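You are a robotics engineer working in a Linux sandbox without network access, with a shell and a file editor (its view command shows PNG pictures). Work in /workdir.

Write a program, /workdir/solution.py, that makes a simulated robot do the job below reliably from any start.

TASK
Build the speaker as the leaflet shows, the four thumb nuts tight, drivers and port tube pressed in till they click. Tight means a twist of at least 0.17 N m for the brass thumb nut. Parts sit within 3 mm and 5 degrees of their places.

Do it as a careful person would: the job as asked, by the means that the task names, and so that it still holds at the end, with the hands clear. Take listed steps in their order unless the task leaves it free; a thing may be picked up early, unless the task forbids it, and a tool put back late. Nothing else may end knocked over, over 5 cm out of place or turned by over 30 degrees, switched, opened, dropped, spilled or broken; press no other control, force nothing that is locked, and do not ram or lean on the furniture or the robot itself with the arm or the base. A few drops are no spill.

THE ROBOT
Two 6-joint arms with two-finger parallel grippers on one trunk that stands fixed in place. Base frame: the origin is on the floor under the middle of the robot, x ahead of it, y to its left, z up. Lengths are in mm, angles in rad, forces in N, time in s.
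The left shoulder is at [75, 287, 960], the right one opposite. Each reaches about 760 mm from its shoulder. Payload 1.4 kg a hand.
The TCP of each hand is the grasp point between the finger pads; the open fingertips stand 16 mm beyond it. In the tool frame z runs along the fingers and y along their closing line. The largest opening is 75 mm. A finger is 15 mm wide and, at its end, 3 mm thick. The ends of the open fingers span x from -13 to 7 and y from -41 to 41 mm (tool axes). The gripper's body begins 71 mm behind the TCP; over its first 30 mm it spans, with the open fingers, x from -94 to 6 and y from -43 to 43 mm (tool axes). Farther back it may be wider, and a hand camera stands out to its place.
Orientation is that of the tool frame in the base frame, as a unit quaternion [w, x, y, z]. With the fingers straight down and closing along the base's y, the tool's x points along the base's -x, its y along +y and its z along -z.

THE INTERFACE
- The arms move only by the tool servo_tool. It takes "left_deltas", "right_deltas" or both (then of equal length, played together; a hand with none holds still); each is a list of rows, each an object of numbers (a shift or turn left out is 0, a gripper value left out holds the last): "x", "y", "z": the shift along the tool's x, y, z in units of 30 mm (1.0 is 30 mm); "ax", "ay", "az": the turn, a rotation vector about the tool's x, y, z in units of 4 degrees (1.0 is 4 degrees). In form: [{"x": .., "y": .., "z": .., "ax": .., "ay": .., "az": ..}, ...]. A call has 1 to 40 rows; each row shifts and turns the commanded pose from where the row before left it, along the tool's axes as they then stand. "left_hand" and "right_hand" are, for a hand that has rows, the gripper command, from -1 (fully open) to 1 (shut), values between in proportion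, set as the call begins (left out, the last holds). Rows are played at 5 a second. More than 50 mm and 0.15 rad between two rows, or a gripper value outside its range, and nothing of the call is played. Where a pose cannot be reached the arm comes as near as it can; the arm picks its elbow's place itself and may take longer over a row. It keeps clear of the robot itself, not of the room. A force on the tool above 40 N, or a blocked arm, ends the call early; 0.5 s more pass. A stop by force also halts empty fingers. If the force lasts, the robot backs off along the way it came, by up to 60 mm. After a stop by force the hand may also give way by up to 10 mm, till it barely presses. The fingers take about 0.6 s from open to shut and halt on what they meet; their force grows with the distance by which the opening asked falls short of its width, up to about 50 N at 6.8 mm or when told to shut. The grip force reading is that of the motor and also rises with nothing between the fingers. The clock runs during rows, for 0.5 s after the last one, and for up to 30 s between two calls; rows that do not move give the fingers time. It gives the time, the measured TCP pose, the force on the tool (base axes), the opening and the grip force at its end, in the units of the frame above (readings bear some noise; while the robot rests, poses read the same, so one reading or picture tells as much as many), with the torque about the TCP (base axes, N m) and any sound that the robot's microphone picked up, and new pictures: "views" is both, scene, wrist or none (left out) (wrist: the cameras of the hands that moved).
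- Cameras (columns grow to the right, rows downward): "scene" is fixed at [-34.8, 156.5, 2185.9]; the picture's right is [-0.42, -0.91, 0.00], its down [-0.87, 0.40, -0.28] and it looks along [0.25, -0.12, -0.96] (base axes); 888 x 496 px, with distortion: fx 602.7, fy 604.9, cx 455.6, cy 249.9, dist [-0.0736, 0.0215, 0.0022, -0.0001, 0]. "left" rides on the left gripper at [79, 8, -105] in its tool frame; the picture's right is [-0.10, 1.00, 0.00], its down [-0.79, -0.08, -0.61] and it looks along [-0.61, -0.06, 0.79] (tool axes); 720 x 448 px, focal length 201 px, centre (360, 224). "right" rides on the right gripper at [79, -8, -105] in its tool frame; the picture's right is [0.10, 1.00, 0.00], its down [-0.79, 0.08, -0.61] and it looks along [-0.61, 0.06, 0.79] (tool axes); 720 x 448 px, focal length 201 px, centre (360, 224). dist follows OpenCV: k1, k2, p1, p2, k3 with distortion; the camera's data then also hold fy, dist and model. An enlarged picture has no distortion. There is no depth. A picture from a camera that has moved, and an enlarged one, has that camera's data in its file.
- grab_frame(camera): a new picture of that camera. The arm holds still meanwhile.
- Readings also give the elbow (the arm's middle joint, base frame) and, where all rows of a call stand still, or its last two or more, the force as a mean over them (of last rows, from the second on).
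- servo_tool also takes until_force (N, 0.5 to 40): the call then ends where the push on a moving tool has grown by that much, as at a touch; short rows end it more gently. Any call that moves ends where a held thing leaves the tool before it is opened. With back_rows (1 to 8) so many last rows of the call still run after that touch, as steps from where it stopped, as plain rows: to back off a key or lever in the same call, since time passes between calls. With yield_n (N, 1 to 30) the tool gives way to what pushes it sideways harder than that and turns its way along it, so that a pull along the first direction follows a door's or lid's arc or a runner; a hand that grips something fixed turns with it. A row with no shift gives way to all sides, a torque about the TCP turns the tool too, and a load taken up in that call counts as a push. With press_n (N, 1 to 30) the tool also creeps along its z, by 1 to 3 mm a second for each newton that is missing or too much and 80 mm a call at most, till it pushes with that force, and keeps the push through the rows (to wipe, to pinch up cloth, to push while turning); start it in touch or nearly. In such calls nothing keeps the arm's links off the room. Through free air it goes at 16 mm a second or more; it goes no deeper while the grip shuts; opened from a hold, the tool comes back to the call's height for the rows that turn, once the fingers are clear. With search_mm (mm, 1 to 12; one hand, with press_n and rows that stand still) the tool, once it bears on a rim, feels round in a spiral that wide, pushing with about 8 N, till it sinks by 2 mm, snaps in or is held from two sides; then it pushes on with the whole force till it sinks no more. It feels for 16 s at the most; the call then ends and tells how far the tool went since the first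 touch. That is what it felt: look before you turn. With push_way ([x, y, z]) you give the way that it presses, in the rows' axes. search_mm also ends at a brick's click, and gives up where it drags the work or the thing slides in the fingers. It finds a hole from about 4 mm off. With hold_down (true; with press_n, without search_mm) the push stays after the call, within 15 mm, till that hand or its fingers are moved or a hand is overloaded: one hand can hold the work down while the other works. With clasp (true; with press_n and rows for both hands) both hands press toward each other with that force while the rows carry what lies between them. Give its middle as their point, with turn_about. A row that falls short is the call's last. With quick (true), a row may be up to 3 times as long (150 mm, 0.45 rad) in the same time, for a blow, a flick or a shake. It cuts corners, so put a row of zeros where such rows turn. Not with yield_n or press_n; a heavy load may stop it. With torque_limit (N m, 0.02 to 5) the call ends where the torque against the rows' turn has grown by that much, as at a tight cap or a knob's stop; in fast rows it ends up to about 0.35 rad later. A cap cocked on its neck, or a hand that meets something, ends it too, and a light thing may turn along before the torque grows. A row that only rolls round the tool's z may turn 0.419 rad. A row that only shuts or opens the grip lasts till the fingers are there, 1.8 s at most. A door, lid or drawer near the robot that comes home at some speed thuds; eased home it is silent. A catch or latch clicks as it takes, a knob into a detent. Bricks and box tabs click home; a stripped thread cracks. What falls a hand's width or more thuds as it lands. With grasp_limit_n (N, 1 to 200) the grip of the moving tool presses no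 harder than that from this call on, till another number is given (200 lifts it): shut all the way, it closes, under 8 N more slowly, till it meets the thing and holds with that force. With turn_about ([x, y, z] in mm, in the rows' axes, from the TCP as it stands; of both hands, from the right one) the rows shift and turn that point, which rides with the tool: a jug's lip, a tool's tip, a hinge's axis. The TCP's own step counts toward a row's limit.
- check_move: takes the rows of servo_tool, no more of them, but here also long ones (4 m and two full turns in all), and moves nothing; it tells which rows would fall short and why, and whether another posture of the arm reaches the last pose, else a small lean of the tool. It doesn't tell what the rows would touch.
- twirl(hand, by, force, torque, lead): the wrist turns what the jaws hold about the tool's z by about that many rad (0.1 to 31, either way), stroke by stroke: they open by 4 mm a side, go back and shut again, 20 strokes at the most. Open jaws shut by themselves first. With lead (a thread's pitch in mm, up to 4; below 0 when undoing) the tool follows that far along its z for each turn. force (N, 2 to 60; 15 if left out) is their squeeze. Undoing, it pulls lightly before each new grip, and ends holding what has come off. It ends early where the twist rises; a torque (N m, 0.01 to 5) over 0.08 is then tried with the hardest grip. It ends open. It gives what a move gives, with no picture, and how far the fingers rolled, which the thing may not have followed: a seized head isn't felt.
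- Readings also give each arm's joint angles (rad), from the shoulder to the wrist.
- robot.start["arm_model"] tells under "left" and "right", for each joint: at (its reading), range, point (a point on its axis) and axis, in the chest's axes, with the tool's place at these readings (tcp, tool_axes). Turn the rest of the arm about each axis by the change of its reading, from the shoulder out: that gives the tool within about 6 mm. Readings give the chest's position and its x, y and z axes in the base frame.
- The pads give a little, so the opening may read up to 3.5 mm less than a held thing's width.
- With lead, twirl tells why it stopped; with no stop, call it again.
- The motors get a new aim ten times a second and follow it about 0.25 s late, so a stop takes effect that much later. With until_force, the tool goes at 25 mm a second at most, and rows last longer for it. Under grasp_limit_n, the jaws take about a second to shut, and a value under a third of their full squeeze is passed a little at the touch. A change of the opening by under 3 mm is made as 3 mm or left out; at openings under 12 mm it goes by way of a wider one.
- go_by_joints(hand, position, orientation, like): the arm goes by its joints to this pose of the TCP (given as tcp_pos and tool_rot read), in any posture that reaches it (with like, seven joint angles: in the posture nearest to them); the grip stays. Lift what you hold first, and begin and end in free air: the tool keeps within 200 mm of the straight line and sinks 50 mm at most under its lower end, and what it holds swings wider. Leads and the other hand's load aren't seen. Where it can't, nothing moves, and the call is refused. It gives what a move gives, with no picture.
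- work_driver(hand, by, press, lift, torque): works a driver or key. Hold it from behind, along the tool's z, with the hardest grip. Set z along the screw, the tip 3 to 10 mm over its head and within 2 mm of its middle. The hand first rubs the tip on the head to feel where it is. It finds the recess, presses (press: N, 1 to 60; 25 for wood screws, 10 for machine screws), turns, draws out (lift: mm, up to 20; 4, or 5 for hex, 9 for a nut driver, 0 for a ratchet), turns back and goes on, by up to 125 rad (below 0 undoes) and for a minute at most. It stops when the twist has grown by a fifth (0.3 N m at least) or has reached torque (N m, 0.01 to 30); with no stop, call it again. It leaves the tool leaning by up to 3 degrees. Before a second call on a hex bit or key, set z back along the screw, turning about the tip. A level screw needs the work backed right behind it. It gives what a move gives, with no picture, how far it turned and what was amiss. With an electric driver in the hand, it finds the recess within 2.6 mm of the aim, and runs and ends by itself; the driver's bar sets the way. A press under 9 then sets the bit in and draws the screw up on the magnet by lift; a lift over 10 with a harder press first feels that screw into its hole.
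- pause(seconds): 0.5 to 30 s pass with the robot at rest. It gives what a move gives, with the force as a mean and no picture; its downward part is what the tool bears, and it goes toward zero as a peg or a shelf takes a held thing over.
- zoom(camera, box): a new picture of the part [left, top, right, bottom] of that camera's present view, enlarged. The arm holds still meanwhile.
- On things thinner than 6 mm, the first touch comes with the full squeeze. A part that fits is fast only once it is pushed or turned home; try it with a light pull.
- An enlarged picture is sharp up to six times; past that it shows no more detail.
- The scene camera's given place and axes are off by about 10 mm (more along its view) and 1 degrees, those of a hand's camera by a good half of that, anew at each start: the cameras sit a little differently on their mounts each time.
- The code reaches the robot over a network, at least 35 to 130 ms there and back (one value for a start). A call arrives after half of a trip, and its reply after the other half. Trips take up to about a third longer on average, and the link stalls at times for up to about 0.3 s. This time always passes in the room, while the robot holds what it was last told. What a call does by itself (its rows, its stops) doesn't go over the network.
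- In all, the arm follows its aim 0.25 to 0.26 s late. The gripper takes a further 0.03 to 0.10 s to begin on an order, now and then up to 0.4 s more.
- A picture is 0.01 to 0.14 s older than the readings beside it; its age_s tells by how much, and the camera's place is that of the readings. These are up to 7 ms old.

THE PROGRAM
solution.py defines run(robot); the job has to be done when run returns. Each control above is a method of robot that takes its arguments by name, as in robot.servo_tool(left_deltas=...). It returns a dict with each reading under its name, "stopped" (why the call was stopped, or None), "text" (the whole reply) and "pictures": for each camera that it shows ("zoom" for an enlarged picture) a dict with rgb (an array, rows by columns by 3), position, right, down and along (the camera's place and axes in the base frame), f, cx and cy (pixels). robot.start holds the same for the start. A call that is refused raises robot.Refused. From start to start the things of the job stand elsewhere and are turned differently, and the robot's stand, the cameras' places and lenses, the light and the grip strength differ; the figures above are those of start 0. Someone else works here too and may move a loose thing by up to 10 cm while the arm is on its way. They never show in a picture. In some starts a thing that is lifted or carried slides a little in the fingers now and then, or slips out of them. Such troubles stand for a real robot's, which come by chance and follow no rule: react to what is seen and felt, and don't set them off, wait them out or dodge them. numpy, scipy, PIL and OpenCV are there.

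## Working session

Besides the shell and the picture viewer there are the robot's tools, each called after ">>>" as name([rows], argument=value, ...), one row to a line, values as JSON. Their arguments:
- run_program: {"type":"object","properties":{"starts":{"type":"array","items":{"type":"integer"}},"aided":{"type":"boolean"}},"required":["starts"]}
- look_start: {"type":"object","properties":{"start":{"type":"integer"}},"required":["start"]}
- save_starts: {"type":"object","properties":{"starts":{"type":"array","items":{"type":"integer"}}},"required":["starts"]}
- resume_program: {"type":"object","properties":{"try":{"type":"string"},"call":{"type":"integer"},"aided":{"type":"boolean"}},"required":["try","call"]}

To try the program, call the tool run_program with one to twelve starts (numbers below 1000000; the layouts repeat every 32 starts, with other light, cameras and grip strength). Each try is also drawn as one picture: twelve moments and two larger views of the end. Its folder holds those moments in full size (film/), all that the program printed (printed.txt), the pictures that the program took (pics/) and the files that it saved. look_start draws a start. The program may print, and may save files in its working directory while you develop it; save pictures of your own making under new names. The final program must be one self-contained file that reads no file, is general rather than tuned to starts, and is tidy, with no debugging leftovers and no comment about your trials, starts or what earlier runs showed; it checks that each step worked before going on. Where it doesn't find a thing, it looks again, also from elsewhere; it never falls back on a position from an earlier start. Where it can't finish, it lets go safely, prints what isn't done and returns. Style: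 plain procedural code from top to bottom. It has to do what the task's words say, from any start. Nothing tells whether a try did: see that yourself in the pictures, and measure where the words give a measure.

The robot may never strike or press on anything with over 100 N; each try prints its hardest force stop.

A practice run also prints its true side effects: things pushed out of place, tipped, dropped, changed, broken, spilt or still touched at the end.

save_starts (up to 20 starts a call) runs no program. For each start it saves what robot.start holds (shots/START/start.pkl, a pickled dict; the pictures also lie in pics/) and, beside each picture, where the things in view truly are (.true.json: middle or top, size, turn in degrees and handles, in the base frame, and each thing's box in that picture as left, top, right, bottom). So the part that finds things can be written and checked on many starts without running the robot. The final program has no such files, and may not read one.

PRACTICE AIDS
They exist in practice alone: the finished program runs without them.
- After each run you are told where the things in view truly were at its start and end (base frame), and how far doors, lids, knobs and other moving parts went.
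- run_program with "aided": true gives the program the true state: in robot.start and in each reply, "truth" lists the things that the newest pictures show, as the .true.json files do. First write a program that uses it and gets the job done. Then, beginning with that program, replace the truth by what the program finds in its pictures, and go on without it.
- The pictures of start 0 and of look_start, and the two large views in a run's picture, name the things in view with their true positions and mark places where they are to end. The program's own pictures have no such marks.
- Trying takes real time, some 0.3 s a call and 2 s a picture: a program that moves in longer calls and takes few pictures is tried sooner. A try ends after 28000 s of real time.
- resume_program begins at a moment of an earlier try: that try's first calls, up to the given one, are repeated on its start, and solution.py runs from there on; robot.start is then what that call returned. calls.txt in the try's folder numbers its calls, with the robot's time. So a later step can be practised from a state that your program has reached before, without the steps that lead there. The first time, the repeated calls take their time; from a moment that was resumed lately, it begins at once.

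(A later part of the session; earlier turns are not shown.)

>>> run_program(starts=[225,226,227,228,231,233,234,236,237,238,240,241], aided=true)

```text
start 225: the program ran to its end; ended at 1618 s after 717 calls; force stops 0; side effects: none; picture: runs/047_start225/film.png
truly, at the start (base frame, mm): speaker cabinet middle [419.0, -57.0, 794.0], turned -95.0 degrees; crossover middle [419.0, 214.0, 768.0], turned 160.0 degrees; window brace middle [393.0, 363.0, 782.0], turned -85.0 degrees; damping pad middle [313.0, 355.0, 768.0], turned -77.0 degrees; damping pad middle [319.0, 261.0, 768.0], turned 80.0 degrees; speaker baffle middle [518.0, 289.0, 768.0], turned -85.0 degrees; woofer middle [506.0, -288.0, 768.0], turned 44.0 degrees; woofer middle [356.0, -393.0, 768.0], turned 99.0 degrees; tweeter middle [553.0, -184.0, 753.0], turned 91.0 degrees; port tube middle [561.0, -492.0, 765.0], turned 138.0 degrees; brass thumb nut middle [322.0, -258.0, 755.0], turned 3.0 degrees; brass thumb nut middle [407.0, -298.0, 755.0], turned -144.0 degrees; brass thumb nut middle [424.0, -510.0, 755.0], turned -87.0 degrees; brass thumb nut middle [578.0, -409.0, 755.0], turned 133.0 degrees; driver parts board middle [450.0, -388.0, 746.0], turned -93.0 degrees; cabinet parts board middle [431.0, 281.0, 753.0], turned -85.0 degrees
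truly, at the end (base frame, mm): speaker cabinet middle [319.0, -13.0, 794.0], turned -90.0 degrees; crossover middle [319.0, 25.0, 769.0], turned -90.0 degrees; window brace middle [318.0, -18.0, 789.0], turned 180.0 degrees; damping pad middle [319.0, -70.0, 775.0], turned 90.0 degrees; damping pad middle [318.0, 73.0, 775.0], turned 90.0 degrees; speaker baffle middle [319.0, -21.0, 831.0], turned -90.0 degrees; woofer middle [320.0, 62.0, 826.0], turned 106.0 degrees; woofer middle [319.0, -52.0, 826.0], turned 180.0 degrees; tweeter middle [319.0, 5.0, 833.0], turned 136.0 degrees; port tube middle [319.0, -113.0, 819.0], turned 113.0 degrees; brass thumb nut middle [359.0, -145.0, 844.0], turned -32.0 degrees; brass thumb nut middle [280.0, 104.0, 844.0], turned -152.0 degrees; brass thumb nut middle [279.0, -144.0, 844.0], turned -17.0 degrees; brass thumb nut middle [360.0, 103.0, 844.0], turned 155.0 degrees; cabinet parts board middle [431.0, 281.0, 753.0], turned -85.0 degrees; driver parts board middle [450.0, -388.0, 746.0], turned -93.0 degrees
The speaker is built.
JUDGE []
t 1618 real 1544 from 05:49

start 226: the program ran to its end; ended at 1486 s after 662 calls; force stops 0; side effects: none; picture: runs/047_start226/film.png
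truly, at the start (base frame, mm): speaker cabinet middle [430.0, 79.0, 794.0], turned 173.0 degrees; crossover middle [399.0, 278.0, 765.0], turned 77.0 degrees; window brace middle [416.0, 478.0, 782.0], turned -93.0 degrees; damping pad middle [328.0, 494.0, 768.0], turned 135.0 degrees; damping pad middle [324.0, 376.0, 768.0], turned 171.0 degrees; speaker baffle middle [530.0, 388.0, 768.0], turned -93.0 degrees; woofer middle [521.0, -181.0, 768.0], turned -175.0 degrees; woofer middle [320.0, -379.0, 768.0], turned -130.0 degrees; tweeter middle [472.0, -67.0, 753.0], turned -76.0 degrees; port tube middle [521.0, -327.0, 765.0], turned 30.0 degrees; brass thumb nut middle [376.0, -181.0, 755.0], turned 179.0 degrees; brass thumb nut middle [437.0, -177.0, 755.0], turned -31.0 degrees; brass thumb nut middle [369.0, -304.0, 755.0], turned -99.0 degrees; brass thumb nut middle [561.0, -272.0, 755.0], turned 135.0 degrees; cabinet parts board middle [442.0, 392.0, 753.0], turned -93.0 degrees; driver parts board middle [444.0, -285.0, 746.0], turned -95.0 degrees
truly, at the end (base frame, mm): speaker cabinet middle [372.0, 93.0, 794.0], turned -121.0 degrees; crossover middle [390.0, 125.0, 769.0], turned -121.0 degrees; window brace middle [369.0, 87.0, 789.0], turned 149.0 degrees; damping pad middle [342.0, 44.0, 775.0], turned 59.0 degrees; damping pad middle [414.0, 168.0, 775.0], turned 59.0 degrees; speaker baffle middle [368.0, 86.0, 831.0], turned -121.0 degrees; woofer middle [410.0, 157.0, 826.0], turned -130.0 degrees; woofer middle [352.0, 59.0, 826.0], turned 180.0 degrees; tweeter middle [381.0, 108.0, 833.0], turned -45.0 degrees; port tube middle [321.0, 7.0, 819.0], turned -30.0 degrees; brass thumb nut middle [339.0, -41.0, 844.0], turned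 -179.0 degrees; brass thumb nut middle [397.0, 213.0, 844.0], turned -78.0 degrees; brass thumb nut middle [270.0, 0.0, 844.0], turned -8.0 degrees; brass thumb nut middle [465.0, 172.0, 844.0], turned -158.0 degrees; cabinet parts board middle [442.0, 392.0, 753.0], turned -93.0 degrees
The speaker is built.
JUDGE ['damping pad [ 0.1 -2.6 -0.1] y0 t0']
t 1486 real 1472 from 05:48

start 227: the program ran to its end; ended at 1590 s after 690 calls; force stops 0; side effects: none; picture: runs/047_start227/film.png
truly, at the start (base frame, mm): speaker cabinet middle [411.0, 36.0, 794.0], turned 30.0 degrees; crossover middle [431.0, 254.0, 762.0], turned 18.0 degrees; window brace middle [415.0, 429.0, 782.0], turned -90.0 degrees; damping pad middle [336.0, 420.0, 768.0], turned 112.0 degrees; damping pad middle [349.0, 327.0, 768.0], turned -27.0 degrees; speaker baffle middle [533.0, 344.0, 768.0], turned -90.0 degrees; woofer middle [312.0, -216.0, 768.0], turned 1.0 degrees; woofer middle [316.0, -394.0, 768.0], turned 1.0 degrees; tweeter middle [543.0, -280.0, 761.0], turned -161.0 degrees; port tube middle [461.0, -339.0, 765.0], turned -42.0 degrees; brass thumb nut middle [473.0, -199.0, 755.0], turned 163.0 degrees; brass thumb nut middle [424.0, -144.0, 747.0], turned -53.0 degrees; brass thumb nut middle [360.0, -321.0, 755.0], turned 179.0 degrees; brass thumb nut middle [610.0, -331.0, 750.0], turned -149.0 degrees; cabinet parts board middle [445.0, 344.0, 753.0], turned -90.0 degrees; driver parts board middle [440.0, -324.0, 746.0], turned -92.0 degrees
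truly, at the end (base frame, mm): speaker cabinet middle [344.0, 61.0, 794.0], turned -90.0 degrees; crossover middle [344.0, 98.0, 769.0], turned -90.0 degrees; window brace middle [344.0, 55.0, 789.0], turned 180.0 degrees; damping pad middle [342.0, 3.0, 775.0], turned 90.0 degrees; damping pad middle [343.0, 148.0, 775.0], turned -90.0 degrees; speaker baffle middle [344.0, 54.0, 831.0], turned -90.0 degrees; woofer middle [345.0, 137.0, 826.0], turned 101.0 degrees; tweeter middle [344.0, 80.0, 833.0], turned -133.0 degrees; port tube middle [344.0, -38.0, 819.0], turned -143.0 degrees; brass thumb nut middle [304.0, 178.0, 844.0], turned 94.0 degrees; brass thumb nut middle [303.0, -70.0, 844.0], turned -56.0 degrees; brass thumb nut middle [384.0, 177.0, 844.0], turned -154.0 degrees; cabinet parts board middle [445.0, 344.0, 753.0], turned -90.0 degrees; driver parts board middle [440.0, -324.0, 746.0], turned -92.0 degrees
The speaker is built.
JUDGE ['woofer [-2.  1.  1.] y0 t0', 'woofer [-2.  0.  1.] y0 t0', 'tweeter [-2.   0.1  1. ] y0 t0']
t 1590 real 1522 from 05:49

start 228: the program ran to its end; ended at 1569 s after 667 calls; force stops 0; side effects: none; picture: runs/047_start228/film.png
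truly, at the start (base frame, mm): speaker cabinet middle [375.0, 25.0, 794.0], turned 177.0 degrees; crossover middle [338.0, 306.0, 770.0], turned -91.0 degrees; window brace middle [339.0, 426.0, 782.0], turned -91.0 degrees; damping pad middle [257.0, 382.0, 768.0], turned -49.0 degrees; damping pad middle [264.0, 265.0, 768.0], turned 164.0 degrees; speaker baffle middle [456.0, 340.0, 768.0], turned -91.0 degrees; woofer middle [523.0, -246.0, 768.0], turned -45.0 degrees; woofer middle [371.0, -343.0, 768.0], turned 145.0 degrees; tweeter middle [393.0, -202.0, 761.0], turned 170.0 degrees; port tube middle [475.0, -360.0, 765.0], turned -180.0 degrees; brass thumb nut middle [269.0, -127.0, 747.0], turned -96.0 degrees; brass thumb nut middle [331.0, -222.0, 755.0], turned 37.0 degrees; brass thumb nut middle [286.0, -435.0, 755.0], turned 60.0 degrees; brass thumb nut middle [385.0, -420.0, 755.0], turned 102.0 degrees; driver parts board middle [404.0, -316.0, 746.0], turned -90.0 degrees; cabinet parts board middle [368.0, 341.0, 753.0], turned -91.0 degrees
truly, at the end (base frame, mm): speaker cabinet middle [323.0, 44.0, 794.0], turned -91.0 degrees; crossover middle [323.0, 81.0, 769.0], turned -91.0 degrees; window brace middle [322.0, 38.0, 789.0], turned 179.0 degrees; damping pad middle [320.0, -13.0, 775.0], turned -92.0 degrees; damping pad middle [323.0, 129.0, 775.0], turned 89.0 degrees; speaker baffle middle [323.0, 36.0, 831.0], turned -91.0 degrees; woofer middle [325.0, 119.0, 826.0], turned 146.0 degrees; woofer middle [322.0, 5.0, 826.0], turned -18.0 degrees; tweeter middle [324.0, 62.0, 833.0], turned -148.0 degrees; port tube middle [321.0, -56.0, 819.0], turned -67.0 degrees; brass thumb nut middle [360.0, -88.0, 844.0], turned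 75.0 degrees; brass thumb nut middle [285.0, 161.0, 844.0], turned 162.0 degrees; brass thumb nut middle [280.0, -87.0, 844.0], turned 1.0 degrees; brass thumb nut middle [365.0, 160.0, 844.0], turned -10.0 degrees; cabinet parts board middle [368.0, 341.0, 753.0], turned -91.0 degrees; driver parts board middle [404.0, -316.0, 746.0], turned -90.0 degrees
The speaker is built.
JUDGE ['damping pad [-1.  -2.  -0.1] y-1 t0']
t 1568 real 1481 from 05:49

start 231: the program ran to its end; ended at 1478 s after 650 calls; force stops 0; side effects: none; picture: runs/047_start231/film.png
truly, at the start (base frame, mm): speaker cabinet middle [508.0, -43.0, 794.0], turned -92.0 degrees; crossover middle [422.0, 239.0, 770.0], turned 3.0 degrees; window brace middle [406.0, 361.0, 782.0], turned -91.0 degrees; damping pad middle [326.0, 337.0, 768.0], turned -1.0 degrees; damping pad middle [324.0, 217.0, 768.0], turned -1.0 degrees; speaker baffle middle [523.0, 275.0, 768.0], turned -91.0 degrees; woofer middle [559.0, -290.0, 768.0], turned 147.0 degrees; woofer middle [474.0, -394.0, 768.0], turned -26.0 degrees; tweeter middle [440.0, -262.0, 761.0], turned -176.0 degrees; port tube middle [567.0, -462.0, 765.0], turned -161.0 degrees; brass thumb nut middle [414.0, -180.0, 747.0], turned -150.0 degrees; brass thumb nut middle [326.0, -200.0, 747.0], turned -141.0 degrees; brass thumb nut middle [378.0, -420.0, 755.0], turned 2.0 degrees; brass thumb nut middle [354.0, -478.0, 755.0], turned -137.0 degrees; driver parts board middle [445.0, -362.0, 746.0], turned -90.0 degrees; cabinet parts board middle [435.0, 276.0, 753.0], turned -91.0 degrees
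truly, at the end (base frame, mm): speaker cabinet middle [335.0, -3.0, 794.0], turned -91.0 degrees; crossover middle [336.0, 34.0, 769.0], turned -91.0 degrees; window brace middle [335.0, -9.0, 789.0], turned 179.0 degrees; damping pad middle [333.0, -60.0, 775.0], turned -91.0 degrees; damping pad middle [338.0, 83.0, 775.0], turned -91.0 degrees; speaker baffle middle [335.0, -11.0, 831.0], turned -91.0 degrees; woofer middle [336.0, 72.0, 826.0], turned -3.0 degrees; woofer middle [334.0, -42.0, 826.0], turned 59.0 degrees; tweeter middle [335.0, 15.0, 833.0], turned -87.0 degrees; port tube middle [333.0, -103.0, 819.0], turned 29.0 degrees; brass thumb nut middle [373.0, -136.0, 844.0], turned -86.0 degrees; brass thumb nut middle [296.0, 113.0, 844.0], turned -151.0 degrees; brass thumb nut middle [293.0, -135.0, 844.0], turned 95.0 degrees; brass thumb nut middle [376.0, 112.0, 844.0], turned -138.0 degrees; driver parts board middle [445.0, -362.0, 746.0], turned -90.0 degrees; cabinet parts board middle [435.0, 276.0, 753.0], turned -91.0 degrees
The speaker is built.
JUDGE []
t 1477 real 1477 from 05:48

start 233: the program ran to its end; ended at 1250 s after 579 calls; force stops 0; side effects: none; picture: runs/047_start233/film.png
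truly, at the start (base frame, mm): speaker cabinet middle [454.0, -93.0, 794.0], turned -92.0 degrees; crossover middle [416.0, 167.0, 767.0], turned -144.0 degrees; window brace middle [417.0, 322.0, 782.0], turned -93.0 degrees; damping pad middle [344.0, 323.0, 768.0], turned 100.0 degrees; damping pad middle [330.0, 181.0, 768.0], turned -3.0 degrees; speaker baffle middle [530.0, 231.0, 768.0], turned -93.0 degrees; woofer middle [425.0, -302.0, 768.0], turned -74.0 degrees; woofer middle [426.0, -528.0, 768.0], turned 134.0 degrees; tweeter middle [585.0, -210.0, 753.0], turned -178.0 degrees; port tube middle [491.0, -404.0, 765.0], turned -90.0 degrees; brass thumb nut middle [281.0, -218.0, 747.0], turned -44.0 degrees; brass thumb nut middle [626.0, -367.0, 747.0], turned 73.0 degrees; brass thumb nut middle [529.0, -445.0, 755.0], turned -158.0 degrees; brass thumb nut middle [568.0, -389.0, 755.0], turned 166.0 degrees; driver parts board middle [445.0, -412.0, 746.0], turned -90.0 degrees; cabinet parts board middle [442.0, 235.0, 753.0], turned -93.0 degrees
truly, at the end (base frame, mm): speaker cabinet middle [315.0, -48.0, 794.0], turned -89.0 degrees; crossover middle [314.0, -11.0, 769.0], turned -90.0 degrees; window brace middle [315.0, -53.0, 789.0], turned -179.0 degrees; damping pad middle [315.0, -106.0, 775.0], turned 90.0 degrees; damping pad middle [312.0, 39.0, 775.0], turned 91.0 degrees; speaker baffle middle [315.0, -56.0, 831.0], turned -89.0 degrees; woofer middle [315.0, 27.0, 826.0], turned 16.0 degrees; woofer middle [316.0, -87.0, 826.0], turned -100.0 degrees; tweeter middle [315.0, -30.0, 833.0], turned -133.0 degrees; port tube middle [316.0, -148.0, 819.0], turned -122.0 degrees; brass thumb nut middle [356.0, -179.0, 844.0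], turned -69.0 degrees; brass thumb nut middle [354.0, 69.0, 844.0], turned 73.0 degrees; brass thumb nut middle [276.0, -180.0, 844.0], turned -166.0 degrees; brass thumb nut middle [274.0, 68.0, 844.0], turned -153.0 degrees; driver parts board middle [445.0, -412.0, 746.0], turned -90.0 degrees; cabinet parts board middle [442.0, 235.0, 753.0], turned -93.0 degrees
The speaker is built.
JUDGE []
t 1249 real 1229 from 05:48

start 234: the program ran to its end; ended at 2061 s after 952 calls; force stops 0; side effects: none; picture: runs/047_start234/film.png
truly, at the start (base frame, mm): speaker cabinet middle [385.0, -100.0, 794.0], turned 13.0 degrees; crossover middle [347.0, 180.0, 768.0], turned 49.0 degrees; window brace middle [353.0, 275.0, 782.0], turned -89.0 degrees; damping pad middle [261.0, 209.0, 768.0], turned 84.0 degrees; damping pad middle [264.0, 86.0, 768.0], turned 91.0 degrees; speaker baffle middle [473.0, 192.0, 768.0], turned -89.0 degrees; woofer middle [508.0, -352.0, 768.0], turned 10.0 degrees; woofer middle [410.0, -504.0, 768.0], turned 152.0 degrees; tweeter middle [290.0, -317.0, 761.0], turned -132.0 degrees; port tube middle [287.0, -395.0, 765.0], turned -150.0 degrees; brass thumb nut middle [547.0, -233.0, 747.0], turned -151.0 degrees; brass thumb nut middle [338.0, -233.0, 747.0], turned 132.0 degrees; brass thumb nut middle [287.0, -535.0, 755.0], turned -17.0 degrees; brass thumb nut middle [407.0, -412.0, 755.0], turned 166.0 degrees; cabinet parts board middle [385.0, 190.0, 753.0], turned -89.0 degrees; purple plug middle [502.0, 414.0, 747.0], turned -90.0 degrees
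truly, at the end (base frame, mm): speaker cabinet middle [404.0, -86.0, 794.0], turned -82.0 degrees; crossover middle [398.0, -49.0, 769.0], turned -82.0 degrees; window brace middle [404.0, -92.0, 789.0], turned -172.0 degrees; damping pad middle [413.0, -143.0, 775.0], turned -83.0 degrees; damping pad middle [407.0, 2.0, 775.0], turned 99.0 degrees; speaker baffle middle [405.0, -93.0, 831.0], turned -82.0 degrees; woofer middle [393.0, -11.0, 826.0], turned 70.0 degrees; woofer middle [409.0, -124.0, 826.0], turned 180.0 degrees; tweeter middle [401.0, -68.0, 833.0], turned 38.0 degrees; port tube middle [417.0, -185.0, 819.0], turned -149.0 degrees; brass thumb nut middle [461.0, -211.0, 844.0], turned 171.0 degrees; brass thumb nut middle [348.0, 24.0, 844.0], turned 6.0 degrees; brass thumb nut middle [428.0, 34.0, 844.0], turned 101.0 degrees; brass thumb nut middle [382.0, -222.0, 844.0], turned -144.0 degrees; driver parts board middle [395.0, -411.0, 746.0], turned -90.0 degrees; blue plug middle [502.0, 444.0, 747.0], turned -90.0 degrees
The speaker is built.
JUDGE ['damping pad [-0.7 15.2 -0.1] y1 t0']
t 2060 real 2022 from 05:49

start 236: the program ran to its end; ended at 1411 s after 614 calls; force stops 0; side effects: none; picture: runs/047_start236/film.png
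truly, at the start (base frame, mm): speaker cabinet middle [453.0, 32.0, 794.0], turned -7.0 degrees; crossover middle [381.0, 251.0, 762.0], turned -179.0 degrees; window brace middle [387.0, 416.0, 782.0], turned -89.0 degrees; damping pad middle [306.0, 344.0, 768.0], turned -96.0 degrees; damping pad middle [299.0, 261.0, 768.0], turned -44.0 degrees; speaker baffle middle [506.0, 332.0, 768.0], turned -89.0 degrees; woofer middle [568.0, -282.0, 768.0], turned 28.0 degrees; woofer middle [493.0, -379.0, 768.0], turned -177.0 degrees; tweeter middle [373.0, -131.0, 753.0], turned -153.0 degrees; port tube middle [457.0, -441.0, 765.0], turned 53.0 degrees; brass thumb nut middle [511.0, -102.0, 747.0], turned 171.0 degrees; brass thumb nut middle [443.0, -244.0, 755.0], turned 160.0 degrees; brass thumb nut middle [287.0, -344.0, 755.0], turned -178.0 degrees; brass thumb nut middle [455.0, -305.0, 755.0], turned 59.0 degrees; cabinet parts board middle [418.0, 331.0, 753.0], turned -89.0 degrees; driver parts board middle [433.0, -321.0, 746.0], turned -88.0 degrees
truly, at the end (base frame, mm): speaker cabinet middle [389.0, 26.0, 794.0], turned -60.0 degrees; crossover middle [371.0, 58.0, 769.0], turned -60.0 degrees; window brace middle [392.0, 22.0, 789.0], turned -150.0 degrees; damping pad middle [417.0, -26.0, 775.0], turned 119.0 degrees; damping pad middle [346.0, 100.0, 775.0], turned -60.0 degrees; speaker baffle middle [394.0, 19.0, 831.0], turned -60.0 degrees; woofer middle [352.0, 91.0, 826.0], turned 77.0 degrees; woofer middle [409.0, -8.0, 826.0], turned -129.0 degrees; tweeter middle [381.0, 42.0, 833.0], turned -122.0 degrees; port tube middle [439.0, -61.0, 819.0], turned 119.0 degrees; brass thumb nut middle [489.0, -69.0, 844.0], turned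 -18.0 degrees; brass thumb nut middle [297.0, 107.0, 844.0], turned 28.0 degrees; brass thumb nut middle [366.0, 147.0, 844.0], turned -3.0 degrees; brass thumb nut middle [419.0, -108.0, 844.0], turned -116.0 degrees; cabinet parts board middle [418.0, 331.0, 753.0], turned -89.0 degrees; driver parts board middle [433.0, -321.0, 746.0], turned -88.0 degrees
The speaker is built.
JUDGE []
t 1410 real 1324 from 05:48

start 237: the program ran to its end; ended at 1712 s after 736 calls; force stops 0; side effects: none; picture: runs/047_start237/film.png
truly, at the start (base frame, mm): speaker cabinet middle [510.0, 67.0, 794.0], turned -81.0 degrees; crossover middle [352.0, 218.0, 761.0], turned -14.0 degrees; window brace middle [415.0, 467.0, 782.0], turned -90.0 degrees; damping pad middle [320.0, 476.0, 768.0], turned 86.0 degrees; damping pad middle [346.0, 343.0, 768.0], turned -171.0 degrees; speaker baffle middle [533.0, 382.0, 768.0], turned -90.0 degrees; woofer middle [568.0, -214.0, 768.0], turned 163.0 degrees; woofer middle [386.0, -362.0, 768.0], turned 157.0 degrees; tweeter middle [369.0, -215.0, 761.0], turned -67.0 degrees; port tube middle [553.0, -306.0, 765.0], turned -119.0 degrees; brass thumb nut middle [504.0, -141.0, 755.0], turned 157.0 degrees; brass thumb nut middle [371.0, -52.0, 747.0], turned -111.0 degrees; brass thumb nut middle [379.0, -290.0, 755.0], turned -129.0 degrees; brass thumb nut middle [305.0, -383.0, 755.0], turned -174.0 degrees; cabinet parts board middle [445.0, 382.0, 753.0], turned -90.0 degrees; driver parts board middle [430.0, -262.0, 746.0], turned -91.0 degrees
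truly, at the end (base frame, mm): speaker cabinet middle [402.0, 98.0, 794.0], turned -134.0 degrees; crossover middle [428.0, 124.0, 769.0], turned -134.0 degrees; window brace middle [398.0, 93.0, 789.0], turned 136.0 degrees; damping pad middle [361.0, 56.0, 775.0], turned 46.0 degrees; damping pad middle [462.0, 159.0, 775.0], turned -135.0 degrees; speaker baffle middle [397.0, 92.0, 831.0], turned -134.0 degrees; woofer middle [455.0, 151.0, 826.0], turned 36.0 degrees; woofer middle [375.0, 70.0, 826.0], turned 140.0 degrees; tweeter middle [415.0, 110.0, 833.0], turned -153.0 degrees; port tube middle [332.0, 26.0, 819.0], turned -90.0 degrees; brass thumb nut middle [454.0, 209.0, 844.0], turned 50.0 degrees; brass thumb nut middle [338.0, -24.0, 844.0], turned 38.0 degrees; brass thumb nut middle [281.0, 32.0, 844.0], turned -172.0 degrees; brass thumb nut middle [512.0, 153.0, 844.0], turned 6.0 degrees; cabinet parts board middle [445.0, 382.0, 753.0], turned -90.0 degrees; driver parts board middle [430.0, -262.0, 746.0], turned -91.0 degrees
The speaker is built.
JUDGE []
t 1712 real 1638 from 05:49

start 238: the program ran to its end; ended at 1605 s after 712 calls; force stops 0; side effects: none; picture: runs/047_start238/film.png
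truly, at the start (base frame, mm): speaker cabinet middle [407.0, 132.0, 794.0], turned 153.0 degrees; crossover middle [357.0, 395.0, 770.0], turned -94.0 degrees; window brace middle [365.0, 514.0, 782.0], turned -94.0 degrees; damping pad middle [282.0, 475.0, 768.0], turned 65.0 degrees; damping pad middle [278.0, 342.0, 768.0], turned 158.0 degrees; speaker baffle middle [477.0, 421.0, 768.0], turned -94.0 degrees; woofer middle [302.0, -166.0, 768.0], turned -174.0 degrees; woofer middle [514.0, -217.0, 768.0], turned -18.0 degrees; tweeter middle [441.0, -118.0, 761.0], turned 130.0 degrees; port tube middle [527.0, -293.0, 765.0], turned -74.0 degrees; brass thumb nut middle [324.0, -96.0, 755.0], turned -95.0 degrees; brass thumb nut middle [332.0, -52.0, 747.0], turned -141.0 degrees; brass thumb nut middle [495.0, -362.0, 750.0], turned 115.0 degrees; brass thumb nut middle [456.0, -302.0, 755.0], turned -62.0 degrees; cabinet parts board middle [389.0, 427.0, 753.0], turned -94.0 degrees; driver parts board middle [395.0, -212.0, 746.0], turned -90.0 degrees
truly, at the end (base frame, mm): speaker cabinet middle [389.0, 137.0, 794.0], turned -123.0 degrees; crossover middle [409.0, 167.0, 769.0], turned -123.0 degrees; window brace middle [386.0, 131.0, 789.0], turned 147.0 degrees; damping pad middle [358.0, 87.0, 775.0], turned 57.0 degrees; damping pad middle [435.0, 208.0, 775.0], turned 57.0 degrees; speaker baffle middle [385.0, 129.0, 831.0], turned -123.0 degrees; woofer middle [430.0, 199.0, 826.0], turned -118.0 degrees; woofer middle [368.0, 103.0, 826.0], turned 178.0 degrees; tweeter middle [399.0, 151.0, 833.0], turned 97.0 degrees; port tube middle [335.0, 52.0, 819.0], turned 162.0 degrees; brass thumb nut middle [418.0, 256.0, 844.0],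 turned -4.0 degrees; brass thumb nut middle [351.0, 4.0, 844.0], turned 108.0 degrees; brass thumb nut middle [486.0, 212.0, 844.0], turned 19.0 degrees; brass thumb nut middle [284.0, 47.0, 844.0], turned 17.0 degrees; cabinet parts board middle [389.0, 427.0, 753.0], turned -94.0 degrees; driver parts board middle [395.0, -212.0, 746.0], turned -90.0 degrees
The speaker is built.
JUDGE []
t 1605 real 1511 from 05:49

start 240: the program ran to its end; ended at 1450 s after 650 calls; force stops 0; side effects: none; picture: runs/047_start240/film.png
truly, at the start (base frame, mm): speaker cabinet middle [426.0, -41.0, 794.0], turned 22.0 degrees; crossover middle [412.0, 207.0, 767.0], turned 56.0 degrees; window brace middle [393.0, 366.0, 782.0], turned -88.0 degrees; damping pad middle [314.0, 338.0, 768.0], turned 2.0 degrees; damping pad middle [329.0, 191.0, 768.0], turned 141.0 degrees; speaker baffle middle [514.0, 285.0, 768.0], turned -88.0 degrees; woofer middle [454.0, -305.0, 768.0], turned -110.0 degrees; woofer middle [427.0, -427.0, 768.0], turned 179.0 degrees; tweeter middle [332.0, -277.0, 761.0], turned -86.0 degrees; port tube middle [552.0, -374.0, 765.0], turned -46.0 degrees; brass thumb nut middle [559.0, -203.0, 747.0], turned -107.0 degrees; brass thumb nut middle [452.0, -213.0, 747.0], turned -95.0 degrees; brass thumb nut middle [484.0, -475.0, 755.0], turned 34.0 degrees; brass thumb nut middle [421.0, -369.0, 755.0], turned 72.0 degrees; cabinet parts board middle [426.0, 282.0, 753.0], turned -88.0 degrees; purple plug middle [552.0, 464.0, 747.0], turned -90.0 degrees
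truly, at the end (base frame, mm): speaker cabinet middle [328.0, -17.0, 794.0], turned -90.0 degrees; crossover middle [328.0, 20.0, 769.0], turned -90.0 degrees; window brace middle [328.0, -23.0, 789.0], turned 180.0 degrees; damping pad middle [327.0, -75.0, 775.0], turned -91.0 degrees; damping pad middle [328.0, 70.0, 775.0], turned 90.0 degrees; speaker baffle middle [328.0, -25.0, 831.0], turned -90.0 degrees; woofer middle [329.0, 58.0, 826.0], turned -39.0 degrees; woofer middle [328.0, -56.0, 826.0], turned -124.0 degrees; tweeter middle [328.0, 1.0, 833.0], turned 34.0 degrees; port tube middle [328.0, -117.0, 819.0], turned 162.0 degrees; brass thumb nut middle [289.0, 99.0, 844.0], turned -107.0 degrees; brass thumb nut middle [367.0, -149.0, 844.0], turned 164.0 degrees; brass thumb nut middle [369.0, 99.0, 844.0], turned -80.0 degrees; brass thumb nut middle [287.0, -149.0, 844.0], turned -11.0 degrees; cabinet parts board middle [426.0, 282.0, 753.0], turned -88.0 degrees; driver parts board middle [442.0, -372.0, 746.0], turned -91.0 degrees
The speaker is built.
JUDGE []
t 1449 real 1363 from 05:49

start 241: the program ran to its end; ended at 1630 s after 675 calls; force stops 0; side effects: none; picture: runs/047_start241/film.png
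truly, at the start (base frame, mm): speaker cabinet middle [379.0, -23.0, 794.0], turned -78.0 degrees; crossover middle [402.0, 231.0, 768.0], turned -119.0 degrees; window brace middle [401.0, 381.0, 782.0], turned -90.0 degrees; damping pad middle [319.0, 309.0, 768.0], turned -102.0 degrees; damping pad middle [320.0, 236.0, 768.0], turned 0.0 degrees; speaker baffle middle [518.0, 295.0, 768.0], turned -90.0 degrees; woofer middle [554.0, -257.0, 768.0], turned 34.0 degrees; woofer middle [505.0, -367.0, 768.0], turned -102.0 degrees; tweeter middle [456.0, -297.0, 761.0], turned -86.0 degrees; port tube middle [359.0, -392.0, 765.0], turned -8.0 degrees; brass thumb nut middle [533.0, -150.0, 747.0], turned 40.0 degrees; brass thumb nut middle [367.0, -278.0, 755.0], turned -13.0 degrees; brass thumb nut middle [300.0, -290.0, 755.0], turned 170.0 degrees; brass thumb nut middle [574.0, -443.0, 755.0], turned 83.0 degrees; cabinet parts board middle [430.0, 296.0, 753.0], turned -90.0 degrees; driver parts board middle [445.0, -362.0, 746.0], turned -90.0 degrees
truly, at the end (base frame, mm): speaker cabinet middle [379.0, -24.0, 794.0], turned -78.0 degrees; crossover middle [371.0, 12.0, 769.0], turned -78.0 degrees; window brace middle [380.0, -29.0, 789.0], turned -169.0 degrees; damping pad middle [389.0, -80.0, 775.0], turned 102.0 degrees; damping pad middle [362.0, 61.0, 775.0], turned -78.0 degrees; speaker baffle middle [380.0, -32.0, 831.0], turned -78.0 degrees; woofer middle [363.0, 49.0, 826.0], turned 67.0 degrees; woofer middle [387.0, -63.0, 826.0], turned -111.0 degrees; tweeter middle [375.0, -7.0, 833.0], turned -2.0 degrees; port tube middle [399.0, -122.0, 819.0], turned 38.0 degrees; brass thumb nut middle [366.0, -161.0, 844.0], turned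 107.0 degrees; brass thumb nut middle [445.0, -145.0, 844.0], turned -87.0 degrees; brass thumb nut middle [316.0, 82.0, 844.0], turned -148.0 degrees; brass thumb nut middle [394.0, 98.0, 844.0], turned 119.0 degrees; cabinet parts board middle [430.0, 296.0, 753.0], turned -90.0 degrees; driver parts board middle [445.0, -362.0, 746.0], turned -90.0 degrees
The speaker is built.
JUDGE []
t 1629 real 1512 from 05:49
```

```bash
cd /workdir; python3 dev/sumry.py 047 | cut -c1-260; ls runs | tail -15
```

```text
047_start225: CAr CRl <#58 r6 (left hand): held thing left tool; comm> (#58 lost CR) LC-+ CRl. PAl. <#119 damping pad is off its place> L PAl> PAl <#149 damping pad has slid in hand> L PAl. PAl. BRl. BAl.. NUr.. NUr.. NUr.. NUr.8 T T T T WOr.P WOr.P TWr.P TUr>
047_start226: CAl CRl. PAl. PAl. BRl. BAl. NUr.. NUr> NUl+~ NUl.5 NUr.. NUr> NUl.10 T T T T WOr> WOl.P WOr.P TWr.P TUr> TUr.P <#661 The speaker is built.> 1486s
047_start227: CAl CRl.. PAl... <#102 damping pad is off its place> L PAl. PAl <#132 damping pad was missed> (#132 lost PA) LC---R+ PAl. BRl. BAl. NUr.. NUr.7 NUr.. NUr>~ NUr> NUl.8 T T T T WOr.P WOr.P TWr.P TUr> TUr..P <#689 The speaker is built.> 1590s
047_start228: CAr <#41 r5 (right hand): held thing left tool; com> L CAr CRl. PAl. PAl. BRl. BAl.. NUr.. NUr.9 NUr... NUr> <#299 r7 (right hand): held thing left tool; com> (#299 lost NU) LC+ NUr>+ NUl.... T T T T WOr.P WOr.P TWr.P TUr> TUr> TUr.P <#666 The sp
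047_start231: CAr CRl. PAl. PAl. BRl. BAl. NUr.9 NUr.9 NUr.5 NUr.. T T T T WOr.P WOr.P TWr.P TUr> TUr> (#583 lost TU)~C+ TUr>+ TUr..P <#649 The speaker is built.> 1477s
047_start233: CAr CRl. PAl. PAl. BRl.. BAl. NUr.. NUr.. NUr.5 NUr.9 T T T T WOr.P WOr.P TWr.P TUr> TUr.P <#578 The speaker is built.> 1250s
047_start234: CAr CRl. PAl... PAl> PAr. BRl.24 <#291 window brace does not go in> L BRl <#311 window brace was missed> (#311 lost BR) LC+ BRl> (#329 lost BR) <#329 window brace is not where it was> LC-+ BRl> (#351 lost BR) <#351 window brace is not where it wa
047_start236: CAl CRl. PAl. PAl.6 BRl. BAl. NUr... NUr... NUr.. NUr>~ NUr> NUl.. T T T T WOr.P WOr.P TWr.P TUr> TUr..P <#613 The speaker is built.> 1411s
047_start237: CAl CRl> CRl. PAl. PAl. BRl.10 BAl. NUr.9 NUr> NUl.. NUr.. NUr> NUl.. T T T T WOr> WOl.P WOr.P TWr> TWl.P TUr> TUr> TUr...P <#735 The speaker is built.> 1712s
047_start238: CAl CRl. PAl. PAl... BRl.. BAl.. NUl.22 NUl.. NUr.. NUr> NUl.... T T T T WOl.P WOr.P TWr> TWl (#611 lost TW) <#611 tweeter is not where it was> LC+ TWl.P TUr> TUl....P <#711 The speaker is built.> 1605s
047_start240: CAl CRl <#58 r6 (left hand): held thing left tool; comm> (#58 lost CR) LC+ CRl>+ CRl. PAl. <#137 damping pad is off its place> L PAl. PAl. BRl. BAl. NUr.5 NUr.. NUr.. NUr.7 T T T T WOr.P WOr.P TWr.P TUr>~ TUr> TUr.P <#649 The speaker is built.> 1
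047_start241: CRl. PAl. PAl <#89 r7 (left hand): held thing left tool; comm> (#89 lost PA) LC+ PAl> <#109 damping pad has slipped out of hand> (#109 lost PA) LC+ PAl> <#129 r12 (left hand): held thing left tool; com> (#129 lost PA) LC--R+ PAr>+ PAr. BRl.. BAl.
046_start249
046_start281
046_start313
047_start225
047_start226
047_start227
047_start228
047_start231
047_start233
047_start234
047_start236
047_start237
047_start238
047_start240
047_start241
```

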